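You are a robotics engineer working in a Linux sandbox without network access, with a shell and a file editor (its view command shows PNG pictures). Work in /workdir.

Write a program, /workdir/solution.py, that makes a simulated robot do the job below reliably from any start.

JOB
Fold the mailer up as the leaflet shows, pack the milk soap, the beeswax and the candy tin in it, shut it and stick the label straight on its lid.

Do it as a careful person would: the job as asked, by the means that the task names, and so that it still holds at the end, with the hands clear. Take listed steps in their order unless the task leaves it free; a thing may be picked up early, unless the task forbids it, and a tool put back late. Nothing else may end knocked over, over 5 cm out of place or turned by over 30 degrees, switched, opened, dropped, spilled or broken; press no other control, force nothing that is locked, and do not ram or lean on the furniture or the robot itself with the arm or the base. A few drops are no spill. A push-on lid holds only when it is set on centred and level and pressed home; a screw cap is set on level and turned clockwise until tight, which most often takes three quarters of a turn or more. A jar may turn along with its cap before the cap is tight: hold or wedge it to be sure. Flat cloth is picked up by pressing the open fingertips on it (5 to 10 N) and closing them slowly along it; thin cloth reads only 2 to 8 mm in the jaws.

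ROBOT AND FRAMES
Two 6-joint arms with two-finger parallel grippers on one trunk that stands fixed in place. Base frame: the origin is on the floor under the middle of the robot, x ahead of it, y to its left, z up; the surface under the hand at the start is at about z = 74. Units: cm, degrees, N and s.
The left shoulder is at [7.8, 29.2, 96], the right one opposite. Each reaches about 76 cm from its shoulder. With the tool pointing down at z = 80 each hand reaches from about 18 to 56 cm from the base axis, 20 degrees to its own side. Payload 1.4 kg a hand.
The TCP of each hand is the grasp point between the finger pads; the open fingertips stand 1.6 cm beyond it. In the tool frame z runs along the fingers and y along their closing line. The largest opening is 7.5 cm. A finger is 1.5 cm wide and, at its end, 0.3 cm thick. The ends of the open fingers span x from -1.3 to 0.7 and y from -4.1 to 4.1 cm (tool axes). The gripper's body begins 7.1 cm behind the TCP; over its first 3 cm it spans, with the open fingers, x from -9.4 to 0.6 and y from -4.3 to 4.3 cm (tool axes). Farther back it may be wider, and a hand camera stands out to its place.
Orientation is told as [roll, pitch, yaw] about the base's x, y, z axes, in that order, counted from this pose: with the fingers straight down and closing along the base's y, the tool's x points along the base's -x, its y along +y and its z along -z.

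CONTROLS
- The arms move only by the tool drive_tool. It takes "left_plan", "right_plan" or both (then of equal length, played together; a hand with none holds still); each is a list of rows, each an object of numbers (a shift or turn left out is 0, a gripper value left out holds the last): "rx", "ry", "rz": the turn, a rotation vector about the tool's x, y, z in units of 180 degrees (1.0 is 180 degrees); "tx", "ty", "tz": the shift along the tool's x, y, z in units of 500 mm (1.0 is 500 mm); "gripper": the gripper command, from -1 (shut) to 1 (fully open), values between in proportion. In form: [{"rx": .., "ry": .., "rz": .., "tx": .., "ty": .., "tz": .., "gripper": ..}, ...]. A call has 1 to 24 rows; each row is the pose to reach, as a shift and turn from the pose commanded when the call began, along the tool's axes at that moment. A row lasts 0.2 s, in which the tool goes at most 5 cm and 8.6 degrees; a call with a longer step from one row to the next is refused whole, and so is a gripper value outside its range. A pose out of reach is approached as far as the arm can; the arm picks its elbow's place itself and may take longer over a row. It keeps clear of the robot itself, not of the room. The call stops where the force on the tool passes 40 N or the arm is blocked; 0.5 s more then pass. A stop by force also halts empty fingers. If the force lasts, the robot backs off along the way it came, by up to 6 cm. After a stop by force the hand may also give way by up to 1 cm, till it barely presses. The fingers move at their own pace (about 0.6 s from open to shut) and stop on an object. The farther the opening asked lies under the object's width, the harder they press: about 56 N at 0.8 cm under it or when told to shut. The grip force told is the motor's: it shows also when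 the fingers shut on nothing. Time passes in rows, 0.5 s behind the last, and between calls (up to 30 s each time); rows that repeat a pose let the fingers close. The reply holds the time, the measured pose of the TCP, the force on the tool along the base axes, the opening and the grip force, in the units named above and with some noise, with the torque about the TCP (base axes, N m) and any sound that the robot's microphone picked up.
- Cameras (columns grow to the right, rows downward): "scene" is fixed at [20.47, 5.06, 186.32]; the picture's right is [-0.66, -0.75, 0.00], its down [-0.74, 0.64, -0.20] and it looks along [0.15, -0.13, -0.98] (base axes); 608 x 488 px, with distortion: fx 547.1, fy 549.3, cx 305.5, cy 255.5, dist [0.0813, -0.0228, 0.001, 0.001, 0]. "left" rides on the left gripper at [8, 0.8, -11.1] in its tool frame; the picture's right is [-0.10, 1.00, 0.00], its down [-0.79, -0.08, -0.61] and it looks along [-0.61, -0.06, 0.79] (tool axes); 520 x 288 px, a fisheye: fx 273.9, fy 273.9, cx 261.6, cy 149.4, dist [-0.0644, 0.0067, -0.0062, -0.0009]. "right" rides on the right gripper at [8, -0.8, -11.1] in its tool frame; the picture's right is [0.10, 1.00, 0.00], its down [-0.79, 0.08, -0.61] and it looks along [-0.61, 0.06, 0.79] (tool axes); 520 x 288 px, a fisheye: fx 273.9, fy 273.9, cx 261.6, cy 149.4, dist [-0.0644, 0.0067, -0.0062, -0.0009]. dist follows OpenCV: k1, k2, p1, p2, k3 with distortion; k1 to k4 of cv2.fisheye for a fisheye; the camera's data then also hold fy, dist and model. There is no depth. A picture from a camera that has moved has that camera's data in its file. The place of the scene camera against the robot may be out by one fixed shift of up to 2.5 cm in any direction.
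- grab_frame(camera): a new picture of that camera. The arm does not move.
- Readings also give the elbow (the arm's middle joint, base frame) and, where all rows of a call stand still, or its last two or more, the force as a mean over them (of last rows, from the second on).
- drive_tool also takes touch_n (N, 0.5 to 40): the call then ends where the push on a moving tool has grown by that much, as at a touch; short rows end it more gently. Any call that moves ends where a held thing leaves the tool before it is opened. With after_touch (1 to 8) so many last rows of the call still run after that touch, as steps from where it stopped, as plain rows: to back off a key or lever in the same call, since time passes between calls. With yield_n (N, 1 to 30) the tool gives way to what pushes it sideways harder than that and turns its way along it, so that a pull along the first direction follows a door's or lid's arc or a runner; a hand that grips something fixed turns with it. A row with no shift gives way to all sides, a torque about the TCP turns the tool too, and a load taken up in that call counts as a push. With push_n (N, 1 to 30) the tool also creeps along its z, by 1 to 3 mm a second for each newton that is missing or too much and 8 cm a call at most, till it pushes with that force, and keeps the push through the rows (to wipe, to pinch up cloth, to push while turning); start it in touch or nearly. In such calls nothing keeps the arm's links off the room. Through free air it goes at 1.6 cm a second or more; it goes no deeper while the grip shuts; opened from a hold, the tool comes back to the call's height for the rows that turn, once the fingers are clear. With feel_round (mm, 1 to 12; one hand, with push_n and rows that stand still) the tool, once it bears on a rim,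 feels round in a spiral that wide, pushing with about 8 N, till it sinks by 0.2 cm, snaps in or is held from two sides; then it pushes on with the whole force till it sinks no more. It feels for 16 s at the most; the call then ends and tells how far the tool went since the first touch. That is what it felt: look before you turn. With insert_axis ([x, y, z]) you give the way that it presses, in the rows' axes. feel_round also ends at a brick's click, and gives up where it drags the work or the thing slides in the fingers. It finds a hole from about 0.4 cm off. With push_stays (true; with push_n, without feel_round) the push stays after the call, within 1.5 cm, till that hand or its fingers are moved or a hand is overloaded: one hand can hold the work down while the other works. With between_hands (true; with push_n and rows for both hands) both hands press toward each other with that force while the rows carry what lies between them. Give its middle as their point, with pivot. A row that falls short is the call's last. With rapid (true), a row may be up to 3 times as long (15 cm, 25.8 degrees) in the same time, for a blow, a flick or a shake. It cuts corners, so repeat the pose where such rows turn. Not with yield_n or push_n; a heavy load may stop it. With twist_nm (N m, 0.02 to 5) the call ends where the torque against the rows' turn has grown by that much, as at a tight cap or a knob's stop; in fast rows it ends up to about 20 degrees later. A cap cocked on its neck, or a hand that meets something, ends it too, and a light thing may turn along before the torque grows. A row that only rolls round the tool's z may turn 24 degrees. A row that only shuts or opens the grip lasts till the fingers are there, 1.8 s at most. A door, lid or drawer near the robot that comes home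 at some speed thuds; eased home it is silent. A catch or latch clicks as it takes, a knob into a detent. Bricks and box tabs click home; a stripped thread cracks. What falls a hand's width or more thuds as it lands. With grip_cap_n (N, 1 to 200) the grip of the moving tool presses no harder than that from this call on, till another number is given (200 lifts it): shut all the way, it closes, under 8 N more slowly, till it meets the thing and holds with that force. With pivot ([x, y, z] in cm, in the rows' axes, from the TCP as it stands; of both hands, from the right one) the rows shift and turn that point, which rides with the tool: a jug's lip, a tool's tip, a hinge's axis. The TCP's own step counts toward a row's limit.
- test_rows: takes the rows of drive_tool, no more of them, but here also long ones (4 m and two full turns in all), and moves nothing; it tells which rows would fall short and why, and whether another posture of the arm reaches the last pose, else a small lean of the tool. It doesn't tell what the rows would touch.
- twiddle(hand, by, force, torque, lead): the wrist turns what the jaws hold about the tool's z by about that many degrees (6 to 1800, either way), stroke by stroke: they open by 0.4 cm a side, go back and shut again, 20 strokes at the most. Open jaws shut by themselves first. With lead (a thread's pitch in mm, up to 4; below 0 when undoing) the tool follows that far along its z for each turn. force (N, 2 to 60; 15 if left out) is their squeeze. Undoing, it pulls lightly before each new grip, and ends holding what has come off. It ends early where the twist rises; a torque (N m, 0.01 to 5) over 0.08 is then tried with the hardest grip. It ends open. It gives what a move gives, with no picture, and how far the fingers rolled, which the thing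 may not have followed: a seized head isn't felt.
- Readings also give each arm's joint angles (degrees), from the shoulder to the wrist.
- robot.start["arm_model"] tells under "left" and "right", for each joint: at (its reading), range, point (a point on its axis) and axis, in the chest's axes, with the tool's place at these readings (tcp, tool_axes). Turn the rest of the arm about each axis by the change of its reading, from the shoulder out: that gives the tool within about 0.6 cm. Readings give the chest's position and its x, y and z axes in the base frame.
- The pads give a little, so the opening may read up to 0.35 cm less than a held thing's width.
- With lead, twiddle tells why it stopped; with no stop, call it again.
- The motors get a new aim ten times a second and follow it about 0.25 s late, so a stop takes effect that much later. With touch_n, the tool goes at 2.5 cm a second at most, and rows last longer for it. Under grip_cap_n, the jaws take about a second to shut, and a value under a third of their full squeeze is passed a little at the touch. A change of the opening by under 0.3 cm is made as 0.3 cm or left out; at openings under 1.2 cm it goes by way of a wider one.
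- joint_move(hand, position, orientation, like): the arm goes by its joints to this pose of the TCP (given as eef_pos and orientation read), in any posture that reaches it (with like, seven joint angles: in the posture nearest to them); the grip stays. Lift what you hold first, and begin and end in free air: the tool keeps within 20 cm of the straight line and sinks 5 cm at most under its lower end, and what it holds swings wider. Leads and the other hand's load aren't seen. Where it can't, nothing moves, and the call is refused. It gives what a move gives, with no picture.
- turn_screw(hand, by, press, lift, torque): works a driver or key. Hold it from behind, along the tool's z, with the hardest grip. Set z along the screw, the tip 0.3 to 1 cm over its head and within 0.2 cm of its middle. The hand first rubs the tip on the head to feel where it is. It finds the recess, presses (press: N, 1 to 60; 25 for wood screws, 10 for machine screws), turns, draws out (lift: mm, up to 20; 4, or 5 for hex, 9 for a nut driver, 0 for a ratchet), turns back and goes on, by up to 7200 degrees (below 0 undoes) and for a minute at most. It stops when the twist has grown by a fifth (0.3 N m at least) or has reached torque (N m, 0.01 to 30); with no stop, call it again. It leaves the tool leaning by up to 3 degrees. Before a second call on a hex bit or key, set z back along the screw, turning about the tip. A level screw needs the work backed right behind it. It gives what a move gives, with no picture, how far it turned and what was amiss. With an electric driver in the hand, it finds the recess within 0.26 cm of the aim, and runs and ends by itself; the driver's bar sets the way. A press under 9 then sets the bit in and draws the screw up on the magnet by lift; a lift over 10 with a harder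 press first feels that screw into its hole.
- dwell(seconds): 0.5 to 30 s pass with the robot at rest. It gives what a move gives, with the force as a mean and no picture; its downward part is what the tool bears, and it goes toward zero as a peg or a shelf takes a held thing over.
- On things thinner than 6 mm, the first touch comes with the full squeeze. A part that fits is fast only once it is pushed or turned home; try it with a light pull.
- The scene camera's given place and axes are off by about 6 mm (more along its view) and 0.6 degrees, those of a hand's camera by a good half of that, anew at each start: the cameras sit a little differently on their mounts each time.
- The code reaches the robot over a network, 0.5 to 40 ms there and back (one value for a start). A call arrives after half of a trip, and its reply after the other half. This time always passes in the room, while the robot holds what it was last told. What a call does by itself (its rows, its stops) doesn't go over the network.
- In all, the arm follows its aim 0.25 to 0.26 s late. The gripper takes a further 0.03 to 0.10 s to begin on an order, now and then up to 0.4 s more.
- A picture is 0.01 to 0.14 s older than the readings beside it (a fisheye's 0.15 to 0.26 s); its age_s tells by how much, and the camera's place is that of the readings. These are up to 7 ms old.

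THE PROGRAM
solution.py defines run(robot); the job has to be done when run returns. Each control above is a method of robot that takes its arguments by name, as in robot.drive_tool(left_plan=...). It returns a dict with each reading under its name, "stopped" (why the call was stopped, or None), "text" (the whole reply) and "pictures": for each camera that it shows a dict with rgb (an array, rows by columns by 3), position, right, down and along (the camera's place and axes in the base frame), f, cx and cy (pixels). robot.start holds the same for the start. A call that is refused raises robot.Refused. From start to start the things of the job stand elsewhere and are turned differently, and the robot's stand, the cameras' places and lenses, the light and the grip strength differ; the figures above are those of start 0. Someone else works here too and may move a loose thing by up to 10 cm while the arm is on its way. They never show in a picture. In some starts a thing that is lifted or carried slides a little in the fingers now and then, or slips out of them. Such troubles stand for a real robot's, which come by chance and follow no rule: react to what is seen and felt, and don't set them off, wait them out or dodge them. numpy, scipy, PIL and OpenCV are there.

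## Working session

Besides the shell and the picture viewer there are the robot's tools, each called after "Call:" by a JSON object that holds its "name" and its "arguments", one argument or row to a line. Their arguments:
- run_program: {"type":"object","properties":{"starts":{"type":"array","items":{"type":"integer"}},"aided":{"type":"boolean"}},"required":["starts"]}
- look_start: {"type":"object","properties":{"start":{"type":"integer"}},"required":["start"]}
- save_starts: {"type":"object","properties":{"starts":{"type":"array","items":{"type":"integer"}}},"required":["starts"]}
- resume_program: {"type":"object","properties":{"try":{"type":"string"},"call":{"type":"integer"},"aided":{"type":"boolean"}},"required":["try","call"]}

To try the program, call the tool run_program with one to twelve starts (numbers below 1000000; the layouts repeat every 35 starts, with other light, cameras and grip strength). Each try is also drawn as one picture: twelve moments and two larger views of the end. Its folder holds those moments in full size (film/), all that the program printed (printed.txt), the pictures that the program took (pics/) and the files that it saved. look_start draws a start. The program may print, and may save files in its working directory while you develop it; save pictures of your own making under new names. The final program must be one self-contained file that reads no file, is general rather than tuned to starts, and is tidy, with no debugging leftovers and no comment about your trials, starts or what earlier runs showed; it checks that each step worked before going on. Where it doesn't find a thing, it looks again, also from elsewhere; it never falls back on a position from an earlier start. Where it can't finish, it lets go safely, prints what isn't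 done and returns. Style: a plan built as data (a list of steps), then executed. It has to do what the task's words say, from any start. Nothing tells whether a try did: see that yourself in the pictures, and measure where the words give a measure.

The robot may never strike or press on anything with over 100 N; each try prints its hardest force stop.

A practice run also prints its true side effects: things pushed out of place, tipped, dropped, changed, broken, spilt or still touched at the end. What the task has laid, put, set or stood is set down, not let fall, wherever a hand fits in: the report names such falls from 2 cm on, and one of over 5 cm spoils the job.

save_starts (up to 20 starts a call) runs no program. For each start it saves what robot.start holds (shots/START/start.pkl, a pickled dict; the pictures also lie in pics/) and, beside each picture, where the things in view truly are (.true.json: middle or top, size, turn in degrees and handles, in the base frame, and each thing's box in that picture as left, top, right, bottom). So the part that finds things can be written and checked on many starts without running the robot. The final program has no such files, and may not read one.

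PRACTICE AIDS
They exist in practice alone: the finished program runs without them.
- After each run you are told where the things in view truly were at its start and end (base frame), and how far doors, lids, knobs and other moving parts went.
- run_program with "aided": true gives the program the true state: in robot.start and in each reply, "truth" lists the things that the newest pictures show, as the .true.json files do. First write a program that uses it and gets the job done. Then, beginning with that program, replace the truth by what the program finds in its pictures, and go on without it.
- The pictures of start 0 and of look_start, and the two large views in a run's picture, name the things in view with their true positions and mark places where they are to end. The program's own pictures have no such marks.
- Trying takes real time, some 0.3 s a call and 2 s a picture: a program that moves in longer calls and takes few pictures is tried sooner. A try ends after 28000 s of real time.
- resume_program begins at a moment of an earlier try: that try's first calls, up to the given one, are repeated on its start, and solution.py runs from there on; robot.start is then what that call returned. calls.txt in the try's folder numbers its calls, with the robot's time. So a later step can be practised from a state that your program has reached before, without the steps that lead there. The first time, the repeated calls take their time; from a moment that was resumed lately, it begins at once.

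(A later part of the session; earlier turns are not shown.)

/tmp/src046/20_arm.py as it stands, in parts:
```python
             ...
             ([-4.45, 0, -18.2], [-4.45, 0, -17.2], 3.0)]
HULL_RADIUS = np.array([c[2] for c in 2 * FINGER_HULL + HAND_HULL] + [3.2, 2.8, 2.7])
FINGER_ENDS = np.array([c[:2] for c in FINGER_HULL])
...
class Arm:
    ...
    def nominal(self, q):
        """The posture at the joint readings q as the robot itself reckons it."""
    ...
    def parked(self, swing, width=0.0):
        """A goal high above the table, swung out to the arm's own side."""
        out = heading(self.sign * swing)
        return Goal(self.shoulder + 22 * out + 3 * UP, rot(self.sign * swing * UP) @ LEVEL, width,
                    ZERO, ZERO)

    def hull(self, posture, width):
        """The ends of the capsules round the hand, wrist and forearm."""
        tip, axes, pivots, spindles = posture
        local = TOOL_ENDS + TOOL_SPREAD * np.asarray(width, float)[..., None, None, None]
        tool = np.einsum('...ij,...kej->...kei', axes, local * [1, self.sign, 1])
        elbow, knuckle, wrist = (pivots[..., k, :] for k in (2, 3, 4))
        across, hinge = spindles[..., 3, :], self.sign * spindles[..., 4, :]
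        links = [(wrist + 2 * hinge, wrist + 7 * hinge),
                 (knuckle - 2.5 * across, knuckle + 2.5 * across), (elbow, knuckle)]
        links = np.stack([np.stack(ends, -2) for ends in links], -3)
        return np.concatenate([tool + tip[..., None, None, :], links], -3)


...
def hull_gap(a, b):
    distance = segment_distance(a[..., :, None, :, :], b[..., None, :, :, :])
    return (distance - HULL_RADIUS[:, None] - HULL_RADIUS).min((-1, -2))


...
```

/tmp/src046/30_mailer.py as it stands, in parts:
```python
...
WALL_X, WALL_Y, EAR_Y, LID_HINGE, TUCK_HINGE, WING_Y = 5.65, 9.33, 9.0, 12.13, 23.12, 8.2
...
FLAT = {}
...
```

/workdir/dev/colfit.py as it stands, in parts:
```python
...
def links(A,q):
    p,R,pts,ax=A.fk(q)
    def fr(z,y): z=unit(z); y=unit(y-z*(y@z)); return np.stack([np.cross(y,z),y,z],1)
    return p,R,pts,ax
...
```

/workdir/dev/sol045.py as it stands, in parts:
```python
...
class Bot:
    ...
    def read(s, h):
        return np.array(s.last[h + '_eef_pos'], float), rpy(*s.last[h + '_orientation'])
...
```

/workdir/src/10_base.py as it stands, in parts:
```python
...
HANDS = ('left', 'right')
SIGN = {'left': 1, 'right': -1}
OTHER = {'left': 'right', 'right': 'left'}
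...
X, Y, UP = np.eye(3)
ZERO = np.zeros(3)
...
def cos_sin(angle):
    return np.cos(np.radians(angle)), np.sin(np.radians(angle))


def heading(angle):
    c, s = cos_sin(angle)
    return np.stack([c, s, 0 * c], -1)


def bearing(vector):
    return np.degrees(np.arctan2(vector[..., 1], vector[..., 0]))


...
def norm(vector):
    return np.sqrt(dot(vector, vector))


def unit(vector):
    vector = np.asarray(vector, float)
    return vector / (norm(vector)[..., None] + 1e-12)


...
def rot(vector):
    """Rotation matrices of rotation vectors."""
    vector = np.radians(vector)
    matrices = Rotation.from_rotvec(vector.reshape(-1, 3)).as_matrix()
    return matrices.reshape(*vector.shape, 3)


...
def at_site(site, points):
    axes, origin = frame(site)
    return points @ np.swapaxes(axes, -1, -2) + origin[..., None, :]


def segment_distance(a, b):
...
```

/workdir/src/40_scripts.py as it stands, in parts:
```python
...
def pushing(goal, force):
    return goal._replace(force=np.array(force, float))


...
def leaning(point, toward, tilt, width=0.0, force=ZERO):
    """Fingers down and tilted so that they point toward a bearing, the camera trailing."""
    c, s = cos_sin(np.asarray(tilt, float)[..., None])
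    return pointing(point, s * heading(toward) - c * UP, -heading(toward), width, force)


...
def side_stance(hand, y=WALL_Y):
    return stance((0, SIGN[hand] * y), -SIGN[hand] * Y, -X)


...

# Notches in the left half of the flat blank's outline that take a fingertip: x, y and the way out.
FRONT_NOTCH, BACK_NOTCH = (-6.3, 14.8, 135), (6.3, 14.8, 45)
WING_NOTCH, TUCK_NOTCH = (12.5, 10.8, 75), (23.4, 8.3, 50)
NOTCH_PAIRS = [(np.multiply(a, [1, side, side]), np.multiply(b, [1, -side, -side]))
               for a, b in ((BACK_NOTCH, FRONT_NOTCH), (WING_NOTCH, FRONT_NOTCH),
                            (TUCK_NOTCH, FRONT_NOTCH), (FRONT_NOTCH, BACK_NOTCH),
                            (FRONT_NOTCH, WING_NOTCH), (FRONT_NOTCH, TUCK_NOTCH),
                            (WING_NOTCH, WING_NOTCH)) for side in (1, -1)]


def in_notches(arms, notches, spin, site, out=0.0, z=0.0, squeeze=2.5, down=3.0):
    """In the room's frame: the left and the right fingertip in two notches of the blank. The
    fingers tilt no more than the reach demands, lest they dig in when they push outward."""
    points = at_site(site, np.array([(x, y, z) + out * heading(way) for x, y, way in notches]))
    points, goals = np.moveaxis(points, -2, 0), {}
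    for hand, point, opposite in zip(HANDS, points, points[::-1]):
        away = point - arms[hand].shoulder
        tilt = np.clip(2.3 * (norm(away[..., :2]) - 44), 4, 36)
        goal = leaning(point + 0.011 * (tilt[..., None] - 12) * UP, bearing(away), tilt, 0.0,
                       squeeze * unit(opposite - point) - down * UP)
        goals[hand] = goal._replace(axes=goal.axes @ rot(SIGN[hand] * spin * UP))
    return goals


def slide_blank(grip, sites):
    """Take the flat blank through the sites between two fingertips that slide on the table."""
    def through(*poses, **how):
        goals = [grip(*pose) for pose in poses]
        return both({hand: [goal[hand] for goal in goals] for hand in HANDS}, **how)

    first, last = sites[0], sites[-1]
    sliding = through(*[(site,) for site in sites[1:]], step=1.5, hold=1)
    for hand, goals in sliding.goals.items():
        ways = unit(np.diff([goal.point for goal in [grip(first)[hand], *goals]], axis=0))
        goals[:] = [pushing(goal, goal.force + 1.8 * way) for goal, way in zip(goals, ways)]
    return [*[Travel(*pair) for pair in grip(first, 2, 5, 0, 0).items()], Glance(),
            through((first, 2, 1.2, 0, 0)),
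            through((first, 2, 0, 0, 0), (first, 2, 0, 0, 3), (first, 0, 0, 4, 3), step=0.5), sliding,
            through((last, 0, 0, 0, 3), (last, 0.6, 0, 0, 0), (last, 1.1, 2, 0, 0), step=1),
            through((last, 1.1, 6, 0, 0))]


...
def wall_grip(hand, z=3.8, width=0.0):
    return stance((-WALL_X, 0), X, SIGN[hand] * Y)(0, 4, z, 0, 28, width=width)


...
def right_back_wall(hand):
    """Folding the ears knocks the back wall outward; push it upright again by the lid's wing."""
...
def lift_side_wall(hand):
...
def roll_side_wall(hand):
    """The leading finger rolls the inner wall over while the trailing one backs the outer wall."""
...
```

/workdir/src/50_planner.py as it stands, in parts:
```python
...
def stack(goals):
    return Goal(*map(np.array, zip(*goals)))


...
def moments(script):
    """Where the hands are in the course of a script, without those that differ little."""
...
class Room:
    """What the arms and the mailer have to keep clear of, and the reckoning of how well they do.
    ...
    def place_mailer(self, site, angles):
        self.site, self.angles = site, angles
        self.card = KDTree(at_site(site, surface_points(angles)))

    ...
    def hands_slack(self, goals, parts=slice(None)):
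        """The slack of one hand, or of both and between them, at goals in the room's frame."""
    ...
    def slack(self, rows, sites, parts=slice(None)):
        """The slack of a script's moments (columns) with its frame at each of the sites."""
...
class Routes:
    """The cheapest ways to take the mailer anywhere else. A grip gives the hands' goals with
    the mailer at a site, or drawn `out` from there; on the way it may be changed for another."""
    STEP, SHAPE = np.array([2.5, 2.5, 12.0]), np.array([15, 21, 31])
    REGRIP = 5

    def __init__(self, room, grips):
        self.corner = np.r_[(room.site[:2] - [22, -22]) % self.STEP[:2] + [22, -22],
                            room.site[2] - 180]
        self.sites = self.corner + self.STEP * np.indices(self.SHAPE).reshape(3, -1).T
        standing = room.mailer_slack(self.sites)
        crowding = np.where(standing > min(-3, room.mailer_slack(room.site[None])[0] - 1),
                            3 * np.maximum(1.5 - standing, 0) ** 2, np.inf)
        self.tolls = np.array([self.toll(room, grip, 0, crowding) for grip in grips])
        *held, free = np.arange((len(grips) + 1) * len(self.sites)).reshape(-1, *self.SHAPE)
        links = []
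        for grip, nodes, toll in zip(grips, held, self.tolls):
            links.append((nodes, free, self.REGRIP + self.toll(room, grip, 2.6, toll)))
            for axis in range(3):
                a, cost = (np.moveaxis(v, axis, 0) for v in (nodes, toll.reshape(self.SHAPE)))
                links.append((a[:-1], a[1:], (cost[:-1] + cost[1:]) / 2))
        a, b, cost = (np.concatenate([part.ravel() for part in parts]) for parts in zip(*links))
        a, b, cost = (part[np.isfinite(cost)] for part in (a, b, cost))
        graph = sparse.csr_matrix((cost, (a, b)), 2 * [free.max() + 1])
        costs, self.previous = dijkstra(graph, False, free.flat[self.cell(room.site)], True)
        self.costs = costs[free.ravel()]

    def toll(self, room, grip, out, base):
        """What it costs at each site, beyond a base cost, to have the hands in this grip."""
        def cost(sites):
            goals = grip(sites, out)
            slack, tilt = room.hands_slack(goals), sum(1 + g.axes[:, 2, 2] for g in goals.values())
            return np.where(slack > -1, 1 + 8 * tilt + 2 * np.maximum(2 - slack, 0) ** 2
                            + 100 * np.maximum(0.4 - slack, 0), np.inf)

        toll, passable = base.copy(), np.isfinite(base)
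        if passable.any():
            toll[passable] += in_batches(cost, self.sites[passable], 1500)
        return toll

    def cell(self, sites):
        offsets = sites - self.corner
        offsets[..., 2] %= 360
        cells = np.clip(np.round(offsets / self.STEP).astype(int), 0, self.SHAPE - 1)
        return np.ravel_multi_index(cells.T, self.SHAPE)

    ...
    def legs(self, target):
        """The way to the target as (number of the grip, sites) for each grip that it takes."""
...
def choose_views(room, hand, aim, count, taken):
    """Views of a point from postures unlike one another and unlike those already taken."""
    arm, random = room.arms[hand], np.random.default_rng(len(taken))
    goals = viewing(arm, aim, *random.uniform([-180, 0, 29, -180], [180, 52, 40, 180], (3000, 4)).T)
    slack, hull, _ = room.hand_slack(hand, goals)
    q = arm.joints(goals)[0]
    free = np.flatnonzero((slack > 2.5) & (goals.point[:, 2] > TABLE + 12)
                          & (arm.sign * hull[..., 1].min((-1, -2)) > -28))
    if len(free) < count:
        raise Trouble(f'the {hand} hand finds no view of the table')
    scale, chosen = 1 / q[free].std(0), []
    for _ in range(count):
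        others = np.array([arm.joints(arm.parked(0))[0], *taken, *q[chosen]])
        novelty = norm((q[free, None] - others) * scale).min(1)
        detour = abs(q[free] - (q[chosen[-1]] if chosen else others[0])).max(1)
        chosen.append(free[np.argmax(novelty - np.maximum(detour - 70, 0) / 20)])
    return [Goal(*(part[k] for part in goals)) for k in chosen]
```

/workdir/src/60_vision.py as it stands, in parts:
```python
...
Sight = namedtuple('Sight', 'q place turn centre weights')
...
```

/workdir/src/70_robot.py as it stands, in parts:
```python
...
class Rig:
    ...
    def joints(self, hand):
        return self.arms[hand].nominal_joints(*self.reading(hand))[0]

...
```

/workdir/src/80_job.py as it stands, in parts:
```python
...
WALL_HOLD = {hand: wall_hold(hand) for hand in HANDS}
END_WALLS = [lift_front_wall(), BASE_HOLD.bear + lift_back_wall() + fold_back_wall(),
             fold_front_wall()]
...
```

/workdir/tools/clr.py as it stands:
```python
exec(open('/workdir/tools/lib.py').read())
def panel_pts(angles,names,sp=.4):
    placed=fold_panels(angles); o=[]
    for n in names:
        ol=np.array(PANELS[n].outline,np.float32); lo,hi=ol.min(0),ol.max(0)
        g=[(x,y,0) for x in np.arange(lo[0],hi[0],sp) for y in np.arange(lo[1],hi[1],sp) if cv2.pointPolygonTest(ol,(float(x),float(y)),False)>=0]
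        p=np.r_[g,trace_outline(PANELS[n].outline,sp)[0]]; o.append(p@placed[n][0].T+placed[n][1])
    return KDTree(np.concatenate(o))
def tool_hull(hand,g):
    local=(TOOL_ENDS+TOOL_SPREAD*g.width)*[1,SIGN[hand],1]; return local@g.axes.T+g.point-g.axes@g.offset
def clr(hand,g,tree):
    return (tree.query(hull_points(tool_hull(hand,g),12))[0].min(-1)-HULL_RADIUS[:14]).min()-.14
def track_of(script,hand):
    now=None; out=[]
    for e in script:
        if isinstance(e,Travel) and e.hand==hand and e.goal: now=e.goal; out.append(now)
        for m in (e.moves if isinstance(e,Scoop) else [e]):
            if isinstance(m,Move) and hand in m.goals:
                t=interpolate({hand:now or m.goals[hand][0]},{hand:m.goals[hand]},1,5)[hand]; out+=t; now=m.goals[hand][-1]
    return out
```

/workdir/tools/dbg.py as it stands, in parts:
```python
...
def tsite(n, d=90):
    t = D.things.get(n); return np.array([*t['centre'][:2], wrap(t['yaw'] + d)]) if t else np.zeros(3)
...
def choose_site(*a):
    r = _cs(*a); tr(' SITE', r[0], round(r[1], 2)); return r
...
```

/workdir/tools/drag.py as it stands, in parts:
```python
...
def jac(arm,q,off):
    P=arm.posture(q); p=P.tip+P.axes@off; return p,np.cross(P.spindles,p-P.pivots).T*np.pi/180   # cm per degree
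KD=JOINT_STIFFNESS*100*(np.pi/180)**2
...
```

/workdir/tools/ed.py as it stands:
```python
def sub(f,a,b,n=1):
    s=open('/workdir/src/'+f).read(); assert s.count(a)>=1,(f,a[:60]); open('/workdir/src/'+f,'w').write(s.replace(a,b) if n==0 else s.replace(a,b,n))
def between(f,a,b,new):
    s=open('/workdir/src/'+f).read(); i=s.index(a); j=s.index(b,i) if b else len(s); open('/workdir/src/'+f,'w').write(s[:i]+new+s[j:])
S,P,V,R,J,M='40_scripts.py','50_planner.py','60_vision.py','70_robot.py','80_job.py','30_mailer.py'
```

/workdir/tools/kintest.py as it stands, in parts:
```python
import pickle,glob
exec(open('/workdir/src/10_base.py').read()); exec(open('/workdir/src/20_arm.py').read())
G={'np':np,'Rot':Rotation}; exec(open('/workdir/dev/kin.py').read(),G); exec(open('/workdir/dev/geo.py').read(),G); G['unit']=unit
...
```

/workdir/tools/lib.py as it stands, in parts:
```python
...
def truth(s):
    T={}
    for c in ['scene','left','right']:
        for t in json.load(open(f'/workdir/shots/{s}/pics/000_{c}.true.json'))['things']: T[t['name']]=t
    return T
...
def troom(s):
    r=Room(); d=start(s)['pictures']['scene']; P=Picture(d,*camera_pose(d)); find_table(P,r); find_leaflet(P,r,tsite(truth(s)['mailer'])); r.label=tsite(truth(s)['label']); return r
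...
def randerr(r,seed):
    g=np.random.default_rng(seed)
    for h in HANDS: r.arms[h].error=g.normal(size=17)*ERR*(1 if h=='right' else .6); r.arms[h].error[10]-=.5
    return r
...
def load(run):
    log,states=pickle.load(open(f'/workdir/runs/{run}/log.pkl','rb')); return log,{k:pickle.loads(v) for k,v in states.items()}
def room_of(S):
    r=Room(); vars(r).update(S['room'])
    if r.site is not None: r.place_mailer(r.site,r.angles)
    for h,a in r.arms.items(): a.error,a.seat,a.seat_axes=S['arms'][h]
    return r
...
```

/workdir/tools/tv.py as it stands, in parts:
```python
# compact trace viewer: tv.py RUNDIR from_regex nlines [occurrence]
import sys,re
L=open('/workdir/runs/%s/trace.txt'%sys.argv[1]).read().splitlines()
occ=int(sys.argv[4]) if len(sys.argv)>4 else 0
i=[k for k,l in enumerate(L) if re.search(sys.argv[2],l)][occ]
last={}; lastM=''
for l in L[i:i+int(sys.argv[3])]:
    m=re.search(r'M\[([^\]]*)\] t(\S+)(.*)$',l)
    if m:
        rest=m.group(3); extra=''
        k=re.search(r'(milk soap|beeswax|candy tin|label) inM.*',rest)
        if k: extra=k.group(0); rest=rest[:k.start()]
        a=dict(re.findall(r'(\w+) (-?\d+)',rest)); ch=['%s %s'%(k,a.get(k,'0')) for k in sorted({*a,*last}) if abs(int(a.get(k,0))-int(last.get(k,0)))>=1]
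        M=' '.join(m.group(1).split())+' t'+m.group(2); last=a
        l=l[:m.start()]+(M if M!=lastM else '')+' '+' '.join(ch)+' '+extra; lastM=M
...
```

```bash
cd /workdir; cat > /tmp/e4.py <<'E'
exec(open('/workdir/tools/lib.py').read())
log,S=load('049_start5'); st=[v for k,v in sorted(S.items()) if k[0]==3][0]; r=room_of(st)
sights=[Sight(*x) for x in st['sights']['right']]
mid=at_site(r.site,5*X[None])[0]
A=r.arms['right']; B=r.arms['left']; qb=B.joints(B.parked(45))[0]; Pb=B.nominal(qb); hb=B.hull(Pb,7.5)
print(Pb.pivots)
for g in choose_views(r,'right',mid,5,[s.q for s in sights]):
    q=A.joints(g)[0]; h=A.hull(A.nominal(q),7.5)
    up=np.array([Pb.pivots[1],Pb.pivots[2]]); col=np.array([B.shoulder-10*UP,B.shoulder])
    d1=segment_distance(h,up)-HULL_RADIUS; d2=segment_distance(h,col)-HULL_RADIUS
    print(g.point,q,'gap',hull_gap(h,hb).round(1),'upper',d1.min().round(1),d1.argmin(),'col',d2.min().round(1),d2.argmin(), h[...,1].max())
E
python3 /tmp/e4.py; grep -c . runs/049_start5/calls.txt; cat runs/049_start5/printed.txt | cut -c1-250
```

```text
[[  6.    30.    96.  ]
 [  7.48  31.35  96.  ]
 [  7.23  31.12 122.4 ]
 [ 25.75  48.04 124.97]
 [ 25.9   48.18 117.57]
 [ 25.9   48.18 117.57]]
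[29.35  4.58 91.89] [ 73.72  15.35 107.76  28.19 120.15 -60.52] gap 20.2 upper 19.8 14 col 23.1 9 13.78041795205744
[26.98 14.65 92.72] [ 84.77  56.87  47.41  74.5  138.76 -63.6 ] gap 11.5 upper 3.1 14 col 6.2 14 26.248505629936158
[41.46  8.42 87.44] [  48.51   40.13   71.49   48.42   79.87 -102.39] gap 28.2 upper 32.5 2 col 33.2 2 14.901143378276267
[41.3   2.31 87.18] [  39.68   20.62  109.03   17.3    69.77 -105.6 ] gap 36.2 upper 37.1 2 col 37.4 2 6.098739532323409
[33.04 -0.01 89.61] [ 58.94   0.58 134.35   0.07 100.49 -81.83] gap 32.4 upper 30.8 2 col 30.8 2 6.023570213907191
217
Trouble in "calibrate the arms again": right hand out of reach, approached as far as the arm can: row 9 (row 9: the arm would meet the other arm; short by 0.4 cm and 1.0 degrees)
 294 #135 TROUBLE right hand out of reach, approached as far as the arm can: row 9 (row 9: the arm would meet the other arm; short by 0.4 cm and 1.0 degrees) | M[37.5 11.8 89. ] t0 
Backing off the right hand: right hand out of reach, approached as far as the arm can: row 1 (row 1: the arm would meet the other arm; short by 1.1 cm and 0.0 degrees)
Trouble in "calibrate the arms again": right hand out of reach, approached as far as the arm can: row 9 (row 9: the arm would meet the other arm; short by 0.3 cm and 1.0 degrees)
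 361 #172 TROUBLE right hand out of reach, approached as far as the arm can: row 9 (row 9: the arm would meet the other arm; short by 0.3 cm and 1.0 degrees) | M[37.5 11.8 89. ] t0 
Backing off the right hand: right hand out of reach, approached as far as the arm can: row 1 (row 1: the arm would meet the other arm; short by 1.4 cm and 0.0 degrees)
Trouble in "calibrate the arms again": right hand out of reach, approached as far as the arm can: row 9 (row 9: the arm would meet the other arm; short by 0.3 cm and 1.0 degrees)
 419 #210 TROUBLE right hand out of reach, approached as far as the arm can: row 9 (row 9: the arm would meet the other arm; short by 0.3 cm and 1.0 degrees) | M[37.5 11.8 89. ] t0 
Backing off the left hand: the robot refused: it found no way there; nothing moved
Backing off the right hand: right hand out of reach, approached as far as the arm can: row 1 (row 1: the arm would meet the other arm; short by 1.2 cm and 0.0 degrees)
Not done: calibrate the arms again; lift the front wall; lift the back wall; fold the back wall up; fold the front wall up; place the mailer for its right side; fold the right ears in; stand the back wall upright; lift the right wall; roll the right 
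 431 #217 END M[37.5 11.8 89. ] t0  milk soap inM [43.5 -7.7  1. ] yaw -56 tilt 0 beeswax inM [47.8  2.3  0.8] yaw -41 tilt 0 candy tin inM [ 47.4 -17.2   0.9] yaw 44 tilt 0 label inM [-38.2 -10.4   7.5] yaw -86 tilt 0
```

```bash
cd /workdir; cat > /tmp/p.py <<'E'
exec(open('/workdir/tools/ed.py').read())
A='20_arm.py'
sub(A,"+ [3.2, 2.8, 2.7])","+ [3.2, 2.8, 2.7, 4.0])")
sub(A,'''"""The ends of the capsules round the hand, wrist and forearm."""''','''"""The ends of the capsules round the hand and the arm."""''')
sub(A,"elbow, knuckle, wrist = (pivots[..., k, :] for k in (2, 3, 4))","shoulder, elbow, knuckle, wrist = (pivots[..., k, :] for k in (1, 2, 3, 4))")
sub(A,"(knuckle - 2.5 * across, knuckle + 2.5 * across), (elbow, knuckle)]","(knuckle - 2.5 * across, knuckle + 2.5 * across), (elbow, knuckle),\n                 (shoulder, elbow)]")
sub(P,"(arm.sign * hull[..., 1].min((-1, -2)) > -28))","((arm.sign * hull[..., 1]).min((-1, -2)) > -20))")
between(S,"# Notches in the left half","def slide_blank",'''# Notches in the left half of the flat blank's outline that take a fingertip: x, y and the way out.
FRONT_NOTCH, BACK_NOTCH, THUMB_NOTCH = (-6.3, 14.8, 135), (6.3, 14.8, 45), (-11.7, 0, 180)
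WING_NOTCH, TUCK_NOTCH = (12.5, 10.8, 75), (23.4, 8.3, 50)
NOTCH_PAIRS = [(np.multiply(a, [1, side, side]), np.multiply(b, [1, -side, -side]))
               for a, b in ((BACK_NOTCH, FRONT_NOTCH), (WING_NOTCH, FRONT_NOTCH),
                            (TUCK_NOTCH, FRONT_NOTCH), (BACK_NOTCH, THUMB_NOTCH),
                            (WING_NOTCH, THUMB_NOTCH), (TUCK_NOTCH, THUMB_NOTCH),
                            (FRONT_NOTCH, BACK_NOTCH), (FRONT_NOTCH, WING_NOTCH),
                            (WING_NOTCH, WING_NOTCH)) for side in (1, -1)]
TRAILING_REACH = 44.5   # beyond this a fingertip leads its wrist, and digs in if it slides outward


def in_notches(arms, notches, spin, site, out=0.0, z=0.0, squeeze=2.5, down=3.0):
    """In the room's frame: the left and the right fingertip in two notches of the blank."""
    points = at_site(site, np.array([(x, y, z) + out * heading(way) for x, y, way in notches]))
    points, goals = np.moveaxis(points, -2, 0), {}
    for hand, point, opposite in zip(HANDS, points, points[::-1]):
        away = point - arms[hand].shoulder
        tilt = np.clip(2.25 * (norm(away[..., :2]) - TRAILING_REACH), 0, 44) - 7
        goal = leaning(point + 0.011 * (abs(tilt[..., None]) - 12) * UP, bearing(away), tilt, 0.0,
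                       squeeze * unit(opposite - point) - down * UP)
        goals[hand] = goal._replace(axes=goal.axes @ rot(SIGN[hand] * spin * UP))
    return goals


''')
sub(S,"goal.force + 1.8 * way","goal.force + 2.3 * way")
between(P,"        links = []\n        for grip, nodes, toll","    def toll(self",'''        links = []
        for grip, nodes, toll in zip(grips, held, self.tolls):
            regrip = self.REGRIP + self.toll(room, grip, 2.6, toll)
            links += [(nodes, free, regrip), (free, nodes, regrip)]
            digs = np.stack([np.maximum(norm((goal.point - room.arms[hand].shoulder)[:, :2])
                                        - TRAILING_REACH, 0) * (goal.force[:, 2] < 0)
                             for hand, goal in grip(self.sites).items()], -1)
            for axis, way in product(range(3), (1, -1)):
                a, cost, dig = (np.moveaxis(v, axis, 0)[::way] for v in (
                    nodes, toll.reshape(self.SHAPE), digs.reshape(*self.SHAPE, -1)))
                digging = self.DIGGING * np.maximum(dig[1:] - dig[:-1], 0).sum(-1)
                links.append((a[:-1], a[1:], (cost[:-1] + cost[1:]) / 2 + digging))
        a, b, cost = (np.concatenate([part.ravel() for part in parts]) for parts in zip(*links))
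        a, b, cost = (part[np.isfinite(cost)] for part in (a, b, cost))
        graph = sparse.csr_matrix((cost, (a, b)), 2 * [free.max() + 1])
        costs, self.previous = dijkstra(graph, True, free.flat[self.cell(room.site)], True)
        self.costs = costs[free.ravel()]

''')
sub(P,"    REGRIP = 5\n","    REGRIP, DIGGING = 5, 5\n")
E
python3 /tmp/p.py; cat > tools/turn.py <<'E'
exec(open('/workdir/tools/drag.py').read().split("if __name__")[0])
spins=eval(sys.argv[2]); rows=[row for s in END_WALLS for row in moments(s)]
for s in eval(sys.argv[1]):
    r=randerr(troom(s),s); r.place_mailer(tsite(truth(s)['mailer']),FLAT); t=time.time()
    ways=list(product(range(len(NOTCH_PAIRS)),spins)); grips=[partial(in_notches,r.arms,NOTCH_PAIRS[k],sp) for k,sp in ways]
    routes=Routes(r,grips); target,sl=choose_site(r,rows,90,routes); t=time.time()-t; o=''
    for g,sites in routes.legs(target):
        sc=slide_blank(grips[g],sites); m=moments(sc)
        ms=min(r.hands_slack({h:stack([row[h]]) for h in row})[0] for row in m); G=grips[g](sites); d=''
        for h in HANDS:
            A=r.arms[h]; q=A.joints(G[h])[0]; dp=np.diff(G[h].point,axis=0); rat=[]
            for qq,v in zip(q,dp):
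                p,J=jac(A,qq,ZERO); C=J/KD@J.T; rat.append(C[2,:2]@unit(v[:2])/C[2,2])
            rat=np.array(rat); rr=norm((G[h].point-A.shoulder)[:,:2])
            d+=' %s r%.0f>%.0f d%.1f/%.0fcm'%(h[0],rr[0],rr[-1],rat.max(),norm(dp)[rat>.55].sum())
        o+=' | %s→%s sl%.1f'%(ways[g],sites[-1].round().astype(int),ms)+d
    print(s,r.site.round().astype(int),'e%.0f %.0fs c%.0f s%.1f'%(r.near,t,routes.cost(target),sl),o,flush=True)
E
(python3 tools/turn.py "range(0,35,2)" "(60,-30)" > /tmp/t0.txt &  python3 tools/turn.py "range(1,35,2)" "(60,-30)" > /tmp/t1.txt; wait); sort -n /tmp/t0.txt /tmp/t1.txt | sed 's/  */ /g'
```

```text
0 [33 0 13] e20 23s c43 s1.0 | (2, -30)→[40 0 37] sl3.4 l r40>40 d-0.1/0cm r r28>41 d-0.0/0cm | (10, -30)→[40 10 90] sl2.5 l r49>26 d0.3/0cm r r34>44 d0.0/0cm
1 [25 -2 14] e15 21s c55 s0.8 | (4, 60)→[33 -2 62] sl-0.4 l r44>31 d0.0/0cm r r21>40 d0.1/0cm | (11, 60)→[38 14 90] sl2.9 l r48>41 d0.2/0cm r r28>45 d0.1/0cm
2 [38 9 0] e26 18s c39 s1.0 | (2, -30)→[41 7 36] sl1.8 l r46>39 d0.0/0cm r r36>44 d-0.0/0cm | (10, -30)→[40 8 90] sl1.8 l r49>26 d0.3/0cm r r39>43 d-0.0/0cm
3 [ 45 5 -27] e30 15s c49 s1.0 | (6, 60)→[45 5 33] sl0.7 l r53>37 d-0.2/0cm r r49>41 d0.2/0cm | (10, 60)→[46 4 90] sl2.5 l r54>32 d-0.2/0cm r r41>46 d0.3/0cm
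4 [ 39 -11 122] e18 22s c28 s1.0 | (11, -30)→[38 12 90] sl3.2 l r32>41 d-0.1/0cm r r40>44 d0.1/0cm
5 [ 32 1 -18] e16 16s c95 s0.2 | (12, 60)→[30 6 6] sl0.9 l r28>19 d0.2/0cm r r32>38 d-0.0/0cm | (4, 60)→[35 6 54] sl0.7 l r48>36 d0.3/0cm r r28>43 d0.4/0cm | (9, 60)→[38 14 90] sl3.1 l r50>43 d0.2/0cm r r34>45 d0.3/0cm
6 [ 36 12 -13] e20 24s c43 s1.0 | (2, 60)→[39 12 35] sl2.2 l r46>37 d0.2/0cm r r35>44 d0.3/0cm | (10, -30)→[42 6 90] sl2.3 l r47>28 d0.3/0cm r r42>43 d-0.1/0cm
7 [ 33 -16 16] e20 20s c47 s1.0 | (2, 60)→[33 -6 64] sl3.2 l r48>30 d-0.2/0cm r r25>39 d-0.1/0cm | (11, 60)→[40 2 90] sl3.3 l r48>43 d0.1/0cm r r25>40 d0.1/0cm
8 [ 43 5 -11] e26 21s c25 s1.0 | (8, 60)→[42 6 90] sl0.8 l r54>28 d-0.2/0cm r r45>43 d0.3/0cm
9 [ 40 -9 142] e15 22s c36 s1.0 | (11, 60)→[38 14 90] sl4.4 l r27>41 d0.5/0cm r r45>45 d-0.1/0cm
10 [39 4 25] e18 20s c64 s0.9 | (10, 60)→[38 14 90] sl1.1 l r51>25 d0.2/0cm r r37>45 d0.3/0cm
11 [38 0 65] e20 22s c20 s1.0 | (10, -30)→[38 6 90] sl4.3 l r35>24 d0.4/0cm r r33>40 d0.0/0cm
12 [ 44 7 -35] e29 19s c39 s1.0 | (8, 60)→[44 6 90] sl-1.2 l r58>30 d-0.2/0cm r r52>45 d0.3/0cm
13 [38 10 -6] e21 20s c56 s-0.3 | (2, 60)→[38 10 42] sl3.7 l r47>35 d0.1/0cm r r36>45 d0.3/0cm | (10, -30)→[38 14 90] sl2.1 l r44>25 d0.3/0cm r r40>45 d-0.0/0cm
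14 [39 -8 58] e19 20s c30 s1.0 | (10, 60)→[40 12 90] sl3.6 l r41>26 d0.4/0cm r r29>46 d0.1/0cm
15 [ 27 -1 -13] e16 20s c69 s1.0 | (16, -30)→[30 -1 11] sl3.3 l r43>38 d-0.1/0cm r r35>43 d0.0/0cm | (4, 60)→[34 4 59] sl2.7 l r49>33 d0.0/0cm r r24>43 d0.1/0cm | (11, 60)→[38 14 90] sl2.7 l r49>41 d0.1/0cm r r33>45 d0.2/0cm
16 [ 46 21 -17] e34 14s c102 s1.0 | (12, -30)→[ 49 13 -29] sl1.8 l r39>44 d0.1/0cm r r55>49 d-0.4/0cm | (6, -30)→[49 13 67] sl1.8 l r56>32 d0.2/0cm r r59>50 d0.1/0cm | (11, -30)→[46 8 90] sl1.9 l r60>48 d-0.6/0cm r r50>48 d-0.2/0cm
17 [30 7 4] e16 22s c41 s1.0 | (4, 60)→[32 5 52] sl1.2 l r48>34 d-0.0/0cm r r29>40 d0.4/0cm | (9, 60)→[38 4 90] sl1.4 l r48>45 d0.1/0cm r r32>39 d0.4/0cm
18 [ 42 0 122] e20 22s c23 s0.9 | (11, -30)→[38 10 90] sl2.1 l r31>40 d-0.1/0cm r r46>43 d0.1/0cm
19 [ 50 -1 -127] e30 16s c69 s1.0 | (15, 60)→[ 45 -1 -163] sl2.7 l r40>44 d0.3/0cm r r47>34 d-0.2/0cm | (1, 60)→[ 45 9 -223] sl2.2 l r34>45 d0.3/0cm r r52>42 d-0.2/0cm | (11, 60)→[ 44 10 -264] sl2.6 l r28>44 d0.1/0cm r r57>48 d-0.6/0cm
20 [ 40 5 -10] e25 19s c48 s1.0 | (2, -30)→[40 13 26] sl1.5 l r51>41 d-0.1/0cm r r34>44 d0.0/0cm | (8, -30)→[40 14 90] sl2.0 l r41>23 d0.5/0cm r r45>47 d0.1/0cm
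21 [47 -4 7] e30 17s c29 s1.0 | (8, -30)→[44 2 84] sl1.7 l r56>32 d0.2/0cm r r38>42 d-0.0/0cm
22 [ 53 2 -170] e26 22s c38 s1.0 | (5, 60)→[ 42 10 -270] sl0.8 l r33>44 d0.5/0cm r r59>40 d-0.2/0cm
23 [ 35 4 -19] e20 20s c57 s1.0 | (12, -30)→[35 4 -7] sl3.3 l r30>27 d0.4/0cm r r35>39 d-0.1/0cm | (2, 60)→[40 4 41] sl2.8 l r46>38 d0.2/0cm r r29>44 d0.4/0cm | (10, -30)→[40 8 90] sl2.4 l r46>26 d0.3/0cm r r37>43 d-0.0/0cm
24 [ 42 -6 -30] e28 20s c49 s1.0 | (6, 60)→[45 -1 30] sl1.3 l r56>40 d0.3/0cm r r39>37 d0.3/0cm | (8, -30)→[44 -2 90] sl2.4 l r47>33 d0.2/0cm r r37>41 d-0.1/0cm
25 [ 28 2 -14] e16 21s c78 s1.0 | (16, -30)→[31 0 10] sl2.7 l r42>39 d-0.0/0cm r r37>44 d0.0/0cm | (4, 60)→[33 5 58] sl3.9 l r50>32 d0.0/0cm r r25>42 d0.1/0cm | (11, 60)→[38 14 90] sl1.5 l r48>41 d0.1/0cm r r33>45 d0.2/0cm
26 [ 45 2 -10] e36 12s c100 s1.0 | (12, -30)→[ 50 5 -22] sl2.5 l r37>44 d-0.0/0cm r r46>48 d0.3/0cm | (6, -30)→[50 5 50] sl-0.2 l r57>38 d0.1/0cm r r51>45 d-0.1/0cm | (10, -30)→[48 4 90] sl1.9 l r53>34 d0.1/0cm r r45>48 d0.1/0cm
27 [36 7 28] e20 19s c34 s1.0 | (10, 60)→[38 8 90] sl0.4 l r47>24 d0.0/0cm r r37>41 d0.3/0cm
28 [39 -1 -9] e18 25s c56 s1.0 | (8, 60)→[38 8 90] sl1.3 l r52>23 d-0.1/0cm r r37>41 d0.3/0cm
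29 [ 41 -16 -12] e31 20s c72 s0.7 | (12, -30)→[ 46 -6 -12] sl2.0 l r44>42 d-0.1/0cm r r38>44 d0.1/0cm | (6, -30)→[46 1 72] sl0.3 l r55>33 d0.2/0cm r r39>42 d-0.0/0cm | (11, -30)→[44 2 96] sl2.0 l r56>44 d-0.2/0cm r r42>44 d0.0/0cm
30 [ 47 -13 32] e30 16s c25 s1.0 | (6, -30)→[46 0 84] sl1.1 l r47>34 d0.1/0cm r r33>43 d0.1/0cm
31 [44 -6 18] e30 18s c31 s1.0 | (8, -30)→[44 4 90] sl1.3 l r52>30 d0.3/0cm r r34>44 d0.0/0cm
32 [ 44 5 -22] e30 15s c48 s1.0 | (12, -30)→[ 46 5 -22] sl1.3 l r39>41 d-0.0/0cm r r43>45 d-0.0/0cm | (8, 60)→[44 4 90] sl1.1 l r59>30 d-0.2/0cm r r49>44 d0.3/0cm
33 [27 7 4] e14 17s c59 s1.0 | (16, -30)→[30 5 4] sl1.5 l r35>38 d0.0/0cm r r44>45 d-0.1/0cm | (4, 60)→[35 7 52] sl1.3 l r49>37 d0.1/0cm r r27>43 d0.3/0cm | (9, 60)→[38 10 90] sl3.4 l r49>43 d0.0/0cm r r35>43 d0.3/0cm
34 [37 10 -3] e24 16s c39 s1.0 | (2, -30)→[40 10 33] sl2.0 l r46>39 d-0.0/0cm r r35>44 d-0.0/0cm | (10, -30)→[40 10 90] sl1.9 l r49>26 d0.3/0cm r r41>44 d-0.1/0cm
```

```bash
cd /workdir; grep -h -A3 "STEP 8\|STEP 14" runs/049_*/trace.txt | grep SITE | awk '{$1="";$2="";print}' | tr '\n' ';'; echo; cat > /tmp/e5.py <<'E'
exec(open('/workdir/tools/clr.py').read())
hand='left'
wing=panel_pts({'back':91},['left wing','lid','back'])
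flat=panel_pts({},['left outer','left top','left inner'],.6)
front=panel_pts({'front':90},['front'])
bear=panel_pts({'back':88,'left back ear':85},['left back ear'])
ANG=np.array([-62,-30,0,30,60,80,100,115,130,145,155])
def goals(hand,P,k=1):
    at=side_stance(hand,EAR_Y); o=[]
    for angle,radius in [(a,4.2) for a in ANG]+[(65,7)]:
        c,s=cos_sin(angle); normal=np.array([s,-k*c,0]); point=np.array([-radius*c,k*(5.75-radius*s),3.1])-.6*normal
        o.append(at(*point,*[np.interp(angle,[0,90,155],p) for p in P],force=2.5*normal))
    return o
room=Room()
SITES=np.array(list(product(range(34,55,4),range(-12,21,4),(-12,0,12))),float)
def area(P):
    o=[]
    for h in HANDS:
        g=pushing(wall_grip(OTHER[h]),-18*UP); rows=[{h:x,OTHER[h]:g} for x in goals(h,P)]
        s=SITES*[1,-SIGN[h],-SIGN[h]]
        o.append(room.slack(rows,s).min(1))
    return np.array(o)
def rest():
    o=[]
    for h in HANDS:
        H=WALL_HOLD[OTHER[h]]; rows=moments(H.take+H.bear+right_back_wall(h)+lift_side_wall(h)+roll_side_wall(h))
        o.append(room.slack(rows,SITES*[1,-SIGN[h],-SIGN[h]]).min(1))
    return np.array(o)
REST=rest()
def show(P):
    G=goals(hand,P); a=area(P)
    print(P,'wing %.2f flat %.2f front %.2f bear %.2f'%tuple(min(clr(hand,g,t) for g in G) for t in (wing,flat,front,bear)),'area',(np.minimum(a,REST)>.3).sum(1),'of',(REST>.3).sum(1),'tight',a[1][(SITES==[34,16,12]).all(1)],flush=True)
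if __name__=='__main__':
  for P in (([50,50,48],[0,0,10],[0,0,0]),([50,56,54],[0,12,14],[0,0,0]),([50,58,55],[0,15,15],[0,0,0]),([50,50,48],[0,20,18],[0,0,0]),([50,55,50],[0,0,10],[0,15,8]),([50,55,50],[0,0,10],[0,-15,-8]),
     ([50,52,48],[0,8,10],[0,0,0],[0,25,20]),([50,52,48],[0,8,10],[0,0,0],[0,-25,-20]),([50,62,58],[0,8,10],[0,0,0])): show(P)
E
python3 /tmp/e5.py
```

```text
  SITE [44. 4. 0.] 1.0;  SITE [40. 8. 6.] 1.0;  SITE [40. 8. 6.] 1.0;  SITE [36. 18. 12.] 1.0;  SITE [50. 0. 12.] 1.0;  SITE [40. 14. 6.] 1.0;  SITE [40. 10. 6.] 1.0;  SITE [40. 12. 6.] 1.0;  SITE [48. 6. -6.] 1.0;  SITE [42. 6. 0.] 1.0;  SITE [42. 8. 6.] 1.0;  SITE [42. 8. 6.] 1.0;
([50, 50, 48], [0, 0, 10], [0, 0, 0]) wing -1.11 flat 2.55 front 0.88 bear -0.37 area [74 74] of [74 74] tight [2.16]
([50, 56, 54], [0, 12, 14], [0, 0, 0]) wing 0.41 flat 2.51 front 0.44 bear 0.05 area [74 74] of [74 74] tight [2.16]
([50, 58, 55], [0, 15, 15], [0, 0, 0]) wing 0.80 flat 2.49 front 0.35 bear 0.12 area [74 74] of [74 74] tight [2.16]
([50, 50, 48], [0, 20, 18], [0, 0, 0]) wing 0.89 flat 2.54 front 0.23 bear 0.37 area [74 74] of [74 74] tight [1.65]
([50, 55, 50], [0, 0, 10], [0, 15, 8]) wing -0.92 flat 2.53 front 1.26 bear -0.51 area [74 74] of [74 74] tight [2.16]
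([50, 55, 50], [0, 0, 10], [0, -15, -8]) wing 0.80 flat 2.52 front 0.36 bear 0.05 area [74 74] of [74 74] tight [1.97]
([50, 52, 48], [0, 8, 10], [0, 0, 0], [0, 25, 20]) wing -0.70 flat 2.55 front 0.52 bear -0.11 area [74 74] of [74 74] tight [2.16]
([50, 52, 48], [0, 8, 10], [0, 0, 0], [0, -25, -20]) wing 0.35 flat 2.54 front 0.57 bear -0.16 area [74 74] of [74 74] tight [2.16]
([50, 62, 58], [0, 8, 10], [0, 0, 0]) wing 0.28 flat 2.47 front 0.76 bear -0.32 area [74 74] of [74 74] tight [2.16]
```

```bash
cd /workdir; cat > /tmp/e6.py <<'E'
__name__='x'
exec(open('/tmp/e5.py').read())
for P in (([50,55,54],[6,24,13],[0,0,0]),([50,56,55],[6,22,12],[0,0,0],[0,-15,-10]),([50,55,54],[6,16,10],[0,-12,-5]),([50,58,58],[6,20,12],[0,0,0])):
    show(P); G=goals(hand,P); print('   wing',np.array([clr(hand,g,wing) for g in G]).round(1),'\n   front',np.array([clr(hand,g,front) for g in G]).round(1))
# back ear
P=([56,55,45],[12,30,40],[0,-15,-22]); G=goals(hand,P,-1); print('back ear: wing',np.array([clr(hand,g,wing) for g in G]).round(1),'front',np.array([clr(hand,g,front) for g in G]).round(1))
E
python3 /tmp/e6.py; python3 tools/tv.py 049_start1 "STEP 8" 60 | cut -c1-220
```

```text
([50, 55, 54], [6, 24, 13], [0, 0, 0]) wing 0.93 flat 2.51 front 0.53 bear 0.22 area [56 56] of [74 74] tight [0.7]
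   wing [7.1 6.7 5.9 5.5 4.6 3.8 2.7 1.6 0.9 1.  1.3 4.6] 
   front [3.1 3.9 3.8 3.7 3.6 3.4 2.8 2.3 1.6 1.  0.5 6.3]
([50, 56, 55], [6, 22, 12], [0, 0, 0], [0, -15, -10]) wing 1.23 flat 2.50 front 0.63 bear 0.11 area [56 56] of [74 74] tight [0.7]
   wing [7.1 6.7 5.9 6.1 5.7 5.2 3.9 2.6 1.6 1.2 1.4 5.5] 
   front [3.1 3.9 3.8 3.7 3.6 3.5 3.1 2.6 1.9 1.2 0.6 6.3]
([50, 55, 54], [6, 16, 10], [0, -12, -5]) wing 1.19 flat 2.52 front 0.50 bear 0.33 area [56 56] of [74 74] tight [0.7]
   wing [7.1 6.7 5.9 5.8 5.1 4.5 3.3 2.2 1.4 1.2 1.4 5. ] 
   front [3.1 3.9 3.8 3.7 3.6 3.4 2.8 2.2 1.6 0.9 0.5 6.3]
([50, 58, 58], [6, 20, 12], [0, 0, 0]) wing 0.91 flat 2.49 front 0.60 bear 0.10 area [56 56] of [74 74] tight [0.7]
   wing [7.1 6.7 5.9 5.5 4.6 3.9 2.7 1.7 1.  0.9 1.2 4.7] 
   front [3.1 3.9 3.8 3.7 3.6 3.5 3.1 2.6 1.9 1.1 0.6 6.3]
back ear: wing [3.1 3.8 3.8 3.8 3.8 3.8 3.6 3.  2.5 2.2 1.9 6.3] front [10.  11.5 12.   9.8  7.   5.   2.8  1.6  0.9  0.8  0.4  5.6]
396 #182 STEP 8 place the mailer for its right side
396 #182 SITE [40 8 6] 1.0
405 #183 travel l [32.5 -8.1 84] | 36.5 -2.2 92 t0 Lbe -12 Lfe -9 Rbe -12 Rfe -9 back 82 front 85
406 #185 l [-5.8 4 4.5] err[0 0 0] F[0 0 1] w4.08 |
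406 #185 TROUBLE left hand out of reach, approached as far as the arm can: row 2 (row 2: the arm would meet the robot's body; short by 0.9 cm and 0.0 degrees) |
408 #187 l [-5.8 4 4.5] err[0 0 -0.1] F[0 -1 1] w5.28 |
409 #188 l [-5.8 6.8 10.8] err[0.2 0.3 -0.6] F[0 0 -1] w5.28 |
422 #194 LOOK [36.2 -2.3 92.6] | d [-0.3 -0.1 0.6]
422 #194 SEEN milk soap scene [49.3 51.7 30] d [-0.5 0 3]
422 #194 SEEN beeswax scene [34.4 52.6 40] d [-0.4 0.1 0]
422 #194 SEEN candy tin scene [55.9 32.5 -4.5] d [-0.1 0.1 -63.5]
422 #194 STEP 8 place the mailer for its right side
422 #194 SITE [40 8 6] 1.0
436 #199 l [-5.7 4 3.8] err[-0.2 -0.1 0] F[1 0 1] w4.08 |
438 #200 l [-5.7 4 3.8] err[-0.2 -0.1 -0] F[-1 0 2] w0.24 | 36.4 -2.3 93 t0 back 80 front 90
450 #203 l [13.7 1.7 3.8] err[0.2 -0.1 -0] F[1 0 1] w0.24 | 40.2 8.4 7 t1 front 89
450 #204 LOOK [39.9 8.3 6.2] | d [-0.3 -0.1 -0.8]
450 #204 STEP 9 fold the right ears in
452 #205 l [-5.7 4 3.8] err[-0.1 0.3 -0.3] F[1 -3 14] w0.24 | 40.1 8.4 7 t0
457 #207 r [9.7 -10.4 3.1] err[-0.3 -0 -0] F[-4 0 2] w0.0 |
464 #209 r [3.4 -5.4 3.1] err[1.1 0.6 1.7] F[-1 -2 1] w0.0 | 40.1 8.4 6 t0 Rbe 32 back 75
466 #210 r [-0.3 -12.5 3.1] err[-0.3 -0.1 -0.2] F[1 1 -2] w0.0 |
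471 #212 r [-9.7 -10.4 3.1] err[0.1 -0 0.4] F[-1 -1 3] w0.0 | Rfe -4
476 #213 r [-3.4 -5.4 3.1] err[-0.7 0.2 -0.2] F[4 0 -1] w0.0 | Rfe 167
478 #214 r [0.3 -12.5 3.1] err[-0.1 0 0] F[-3 1 1] w0.0 | Rfe 93
482 #216 LOOK [39.8 8.4 6.3] back 75 front 79 Rbe 31 Rfe 85 | d [-0.3 0 0.3]
482 #216 TROUBLE the right back ear stands at only 31 degrees |
484 #218 l [-5.6 3.9 3.8] err[-0 0.2 -0.1] F[-1 0 -1] w1.44 | front 85
486 #219 l [-5.6 6.7 10.1] err[-0.1 0.1 -0.1] F[0 0 -1] w1.44 |
495 #224 LOOK [39.8 8.4 6.2] back 75 front 79 Rbe 29 Rfe 85 | d [-0.3 0 0.2]
495 #224 SEEN milk soap scene [49.3 51.7 30] d [-0.5 0 3]
495 #224 SEEN beeswax scene [34.4 52.6 40] d [-0.4 0.1 0]
495 #224 SEEN candy tin scene [55.9 32.5 -4.5] d [-0.1 0.1 -63.5]
495 #224 STEP 9 fold the right ears in
506 #229 l [-5.6 4 3.8] err[-0 0 0.1] F[1 1 1] w3.84 |
508 #230 l [-5.6 4 3.8] err[-0.1 -0 0.1] F[1 0 1] w0.24 | 40 8.5 6 t0 back 74 front 90
510 #231 l [-5.6 4 3.8] err[-0.3 0.2 -0.2] F[1 1 18] w0.24 |
515 #233 r [9.7 -10.4 3.1] err[-0 0.1 0.2] F[-3 1 0] w0.0 |
522 #235 r [3.4 -5.4 3.1] err[1.2 0.5 1.7] F[-2 -1 1] w0.0 |
524 #236 r [-0.3 -12.5 3.1] err[-0.1 -0 -0.2] F[1 0 -1] w0.0 | Rfe 73
528 #238 r [-9.7 -10.4 3.1] err[-0.2 -0.1 0.1] F[-2 -1 1] w0.0 |
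534 #239 r [-3.4 -5.4 3.1] err[-0.6 0.2 -0.2] F[3 0 -1] w0.0 | 39.9 8.5 6 t0 Rfe 166
536 #240 r [0.3 -12.5 3.1] err[0.1 -0.3 0] F[-1 0 0] w0.0 | Rfe 96
540 #242 LOOK [39.7 8.4 6.4] back 75 front 78 Rbe 31 Rfe 85 | d [-0.2 -0.1 0.4]
```

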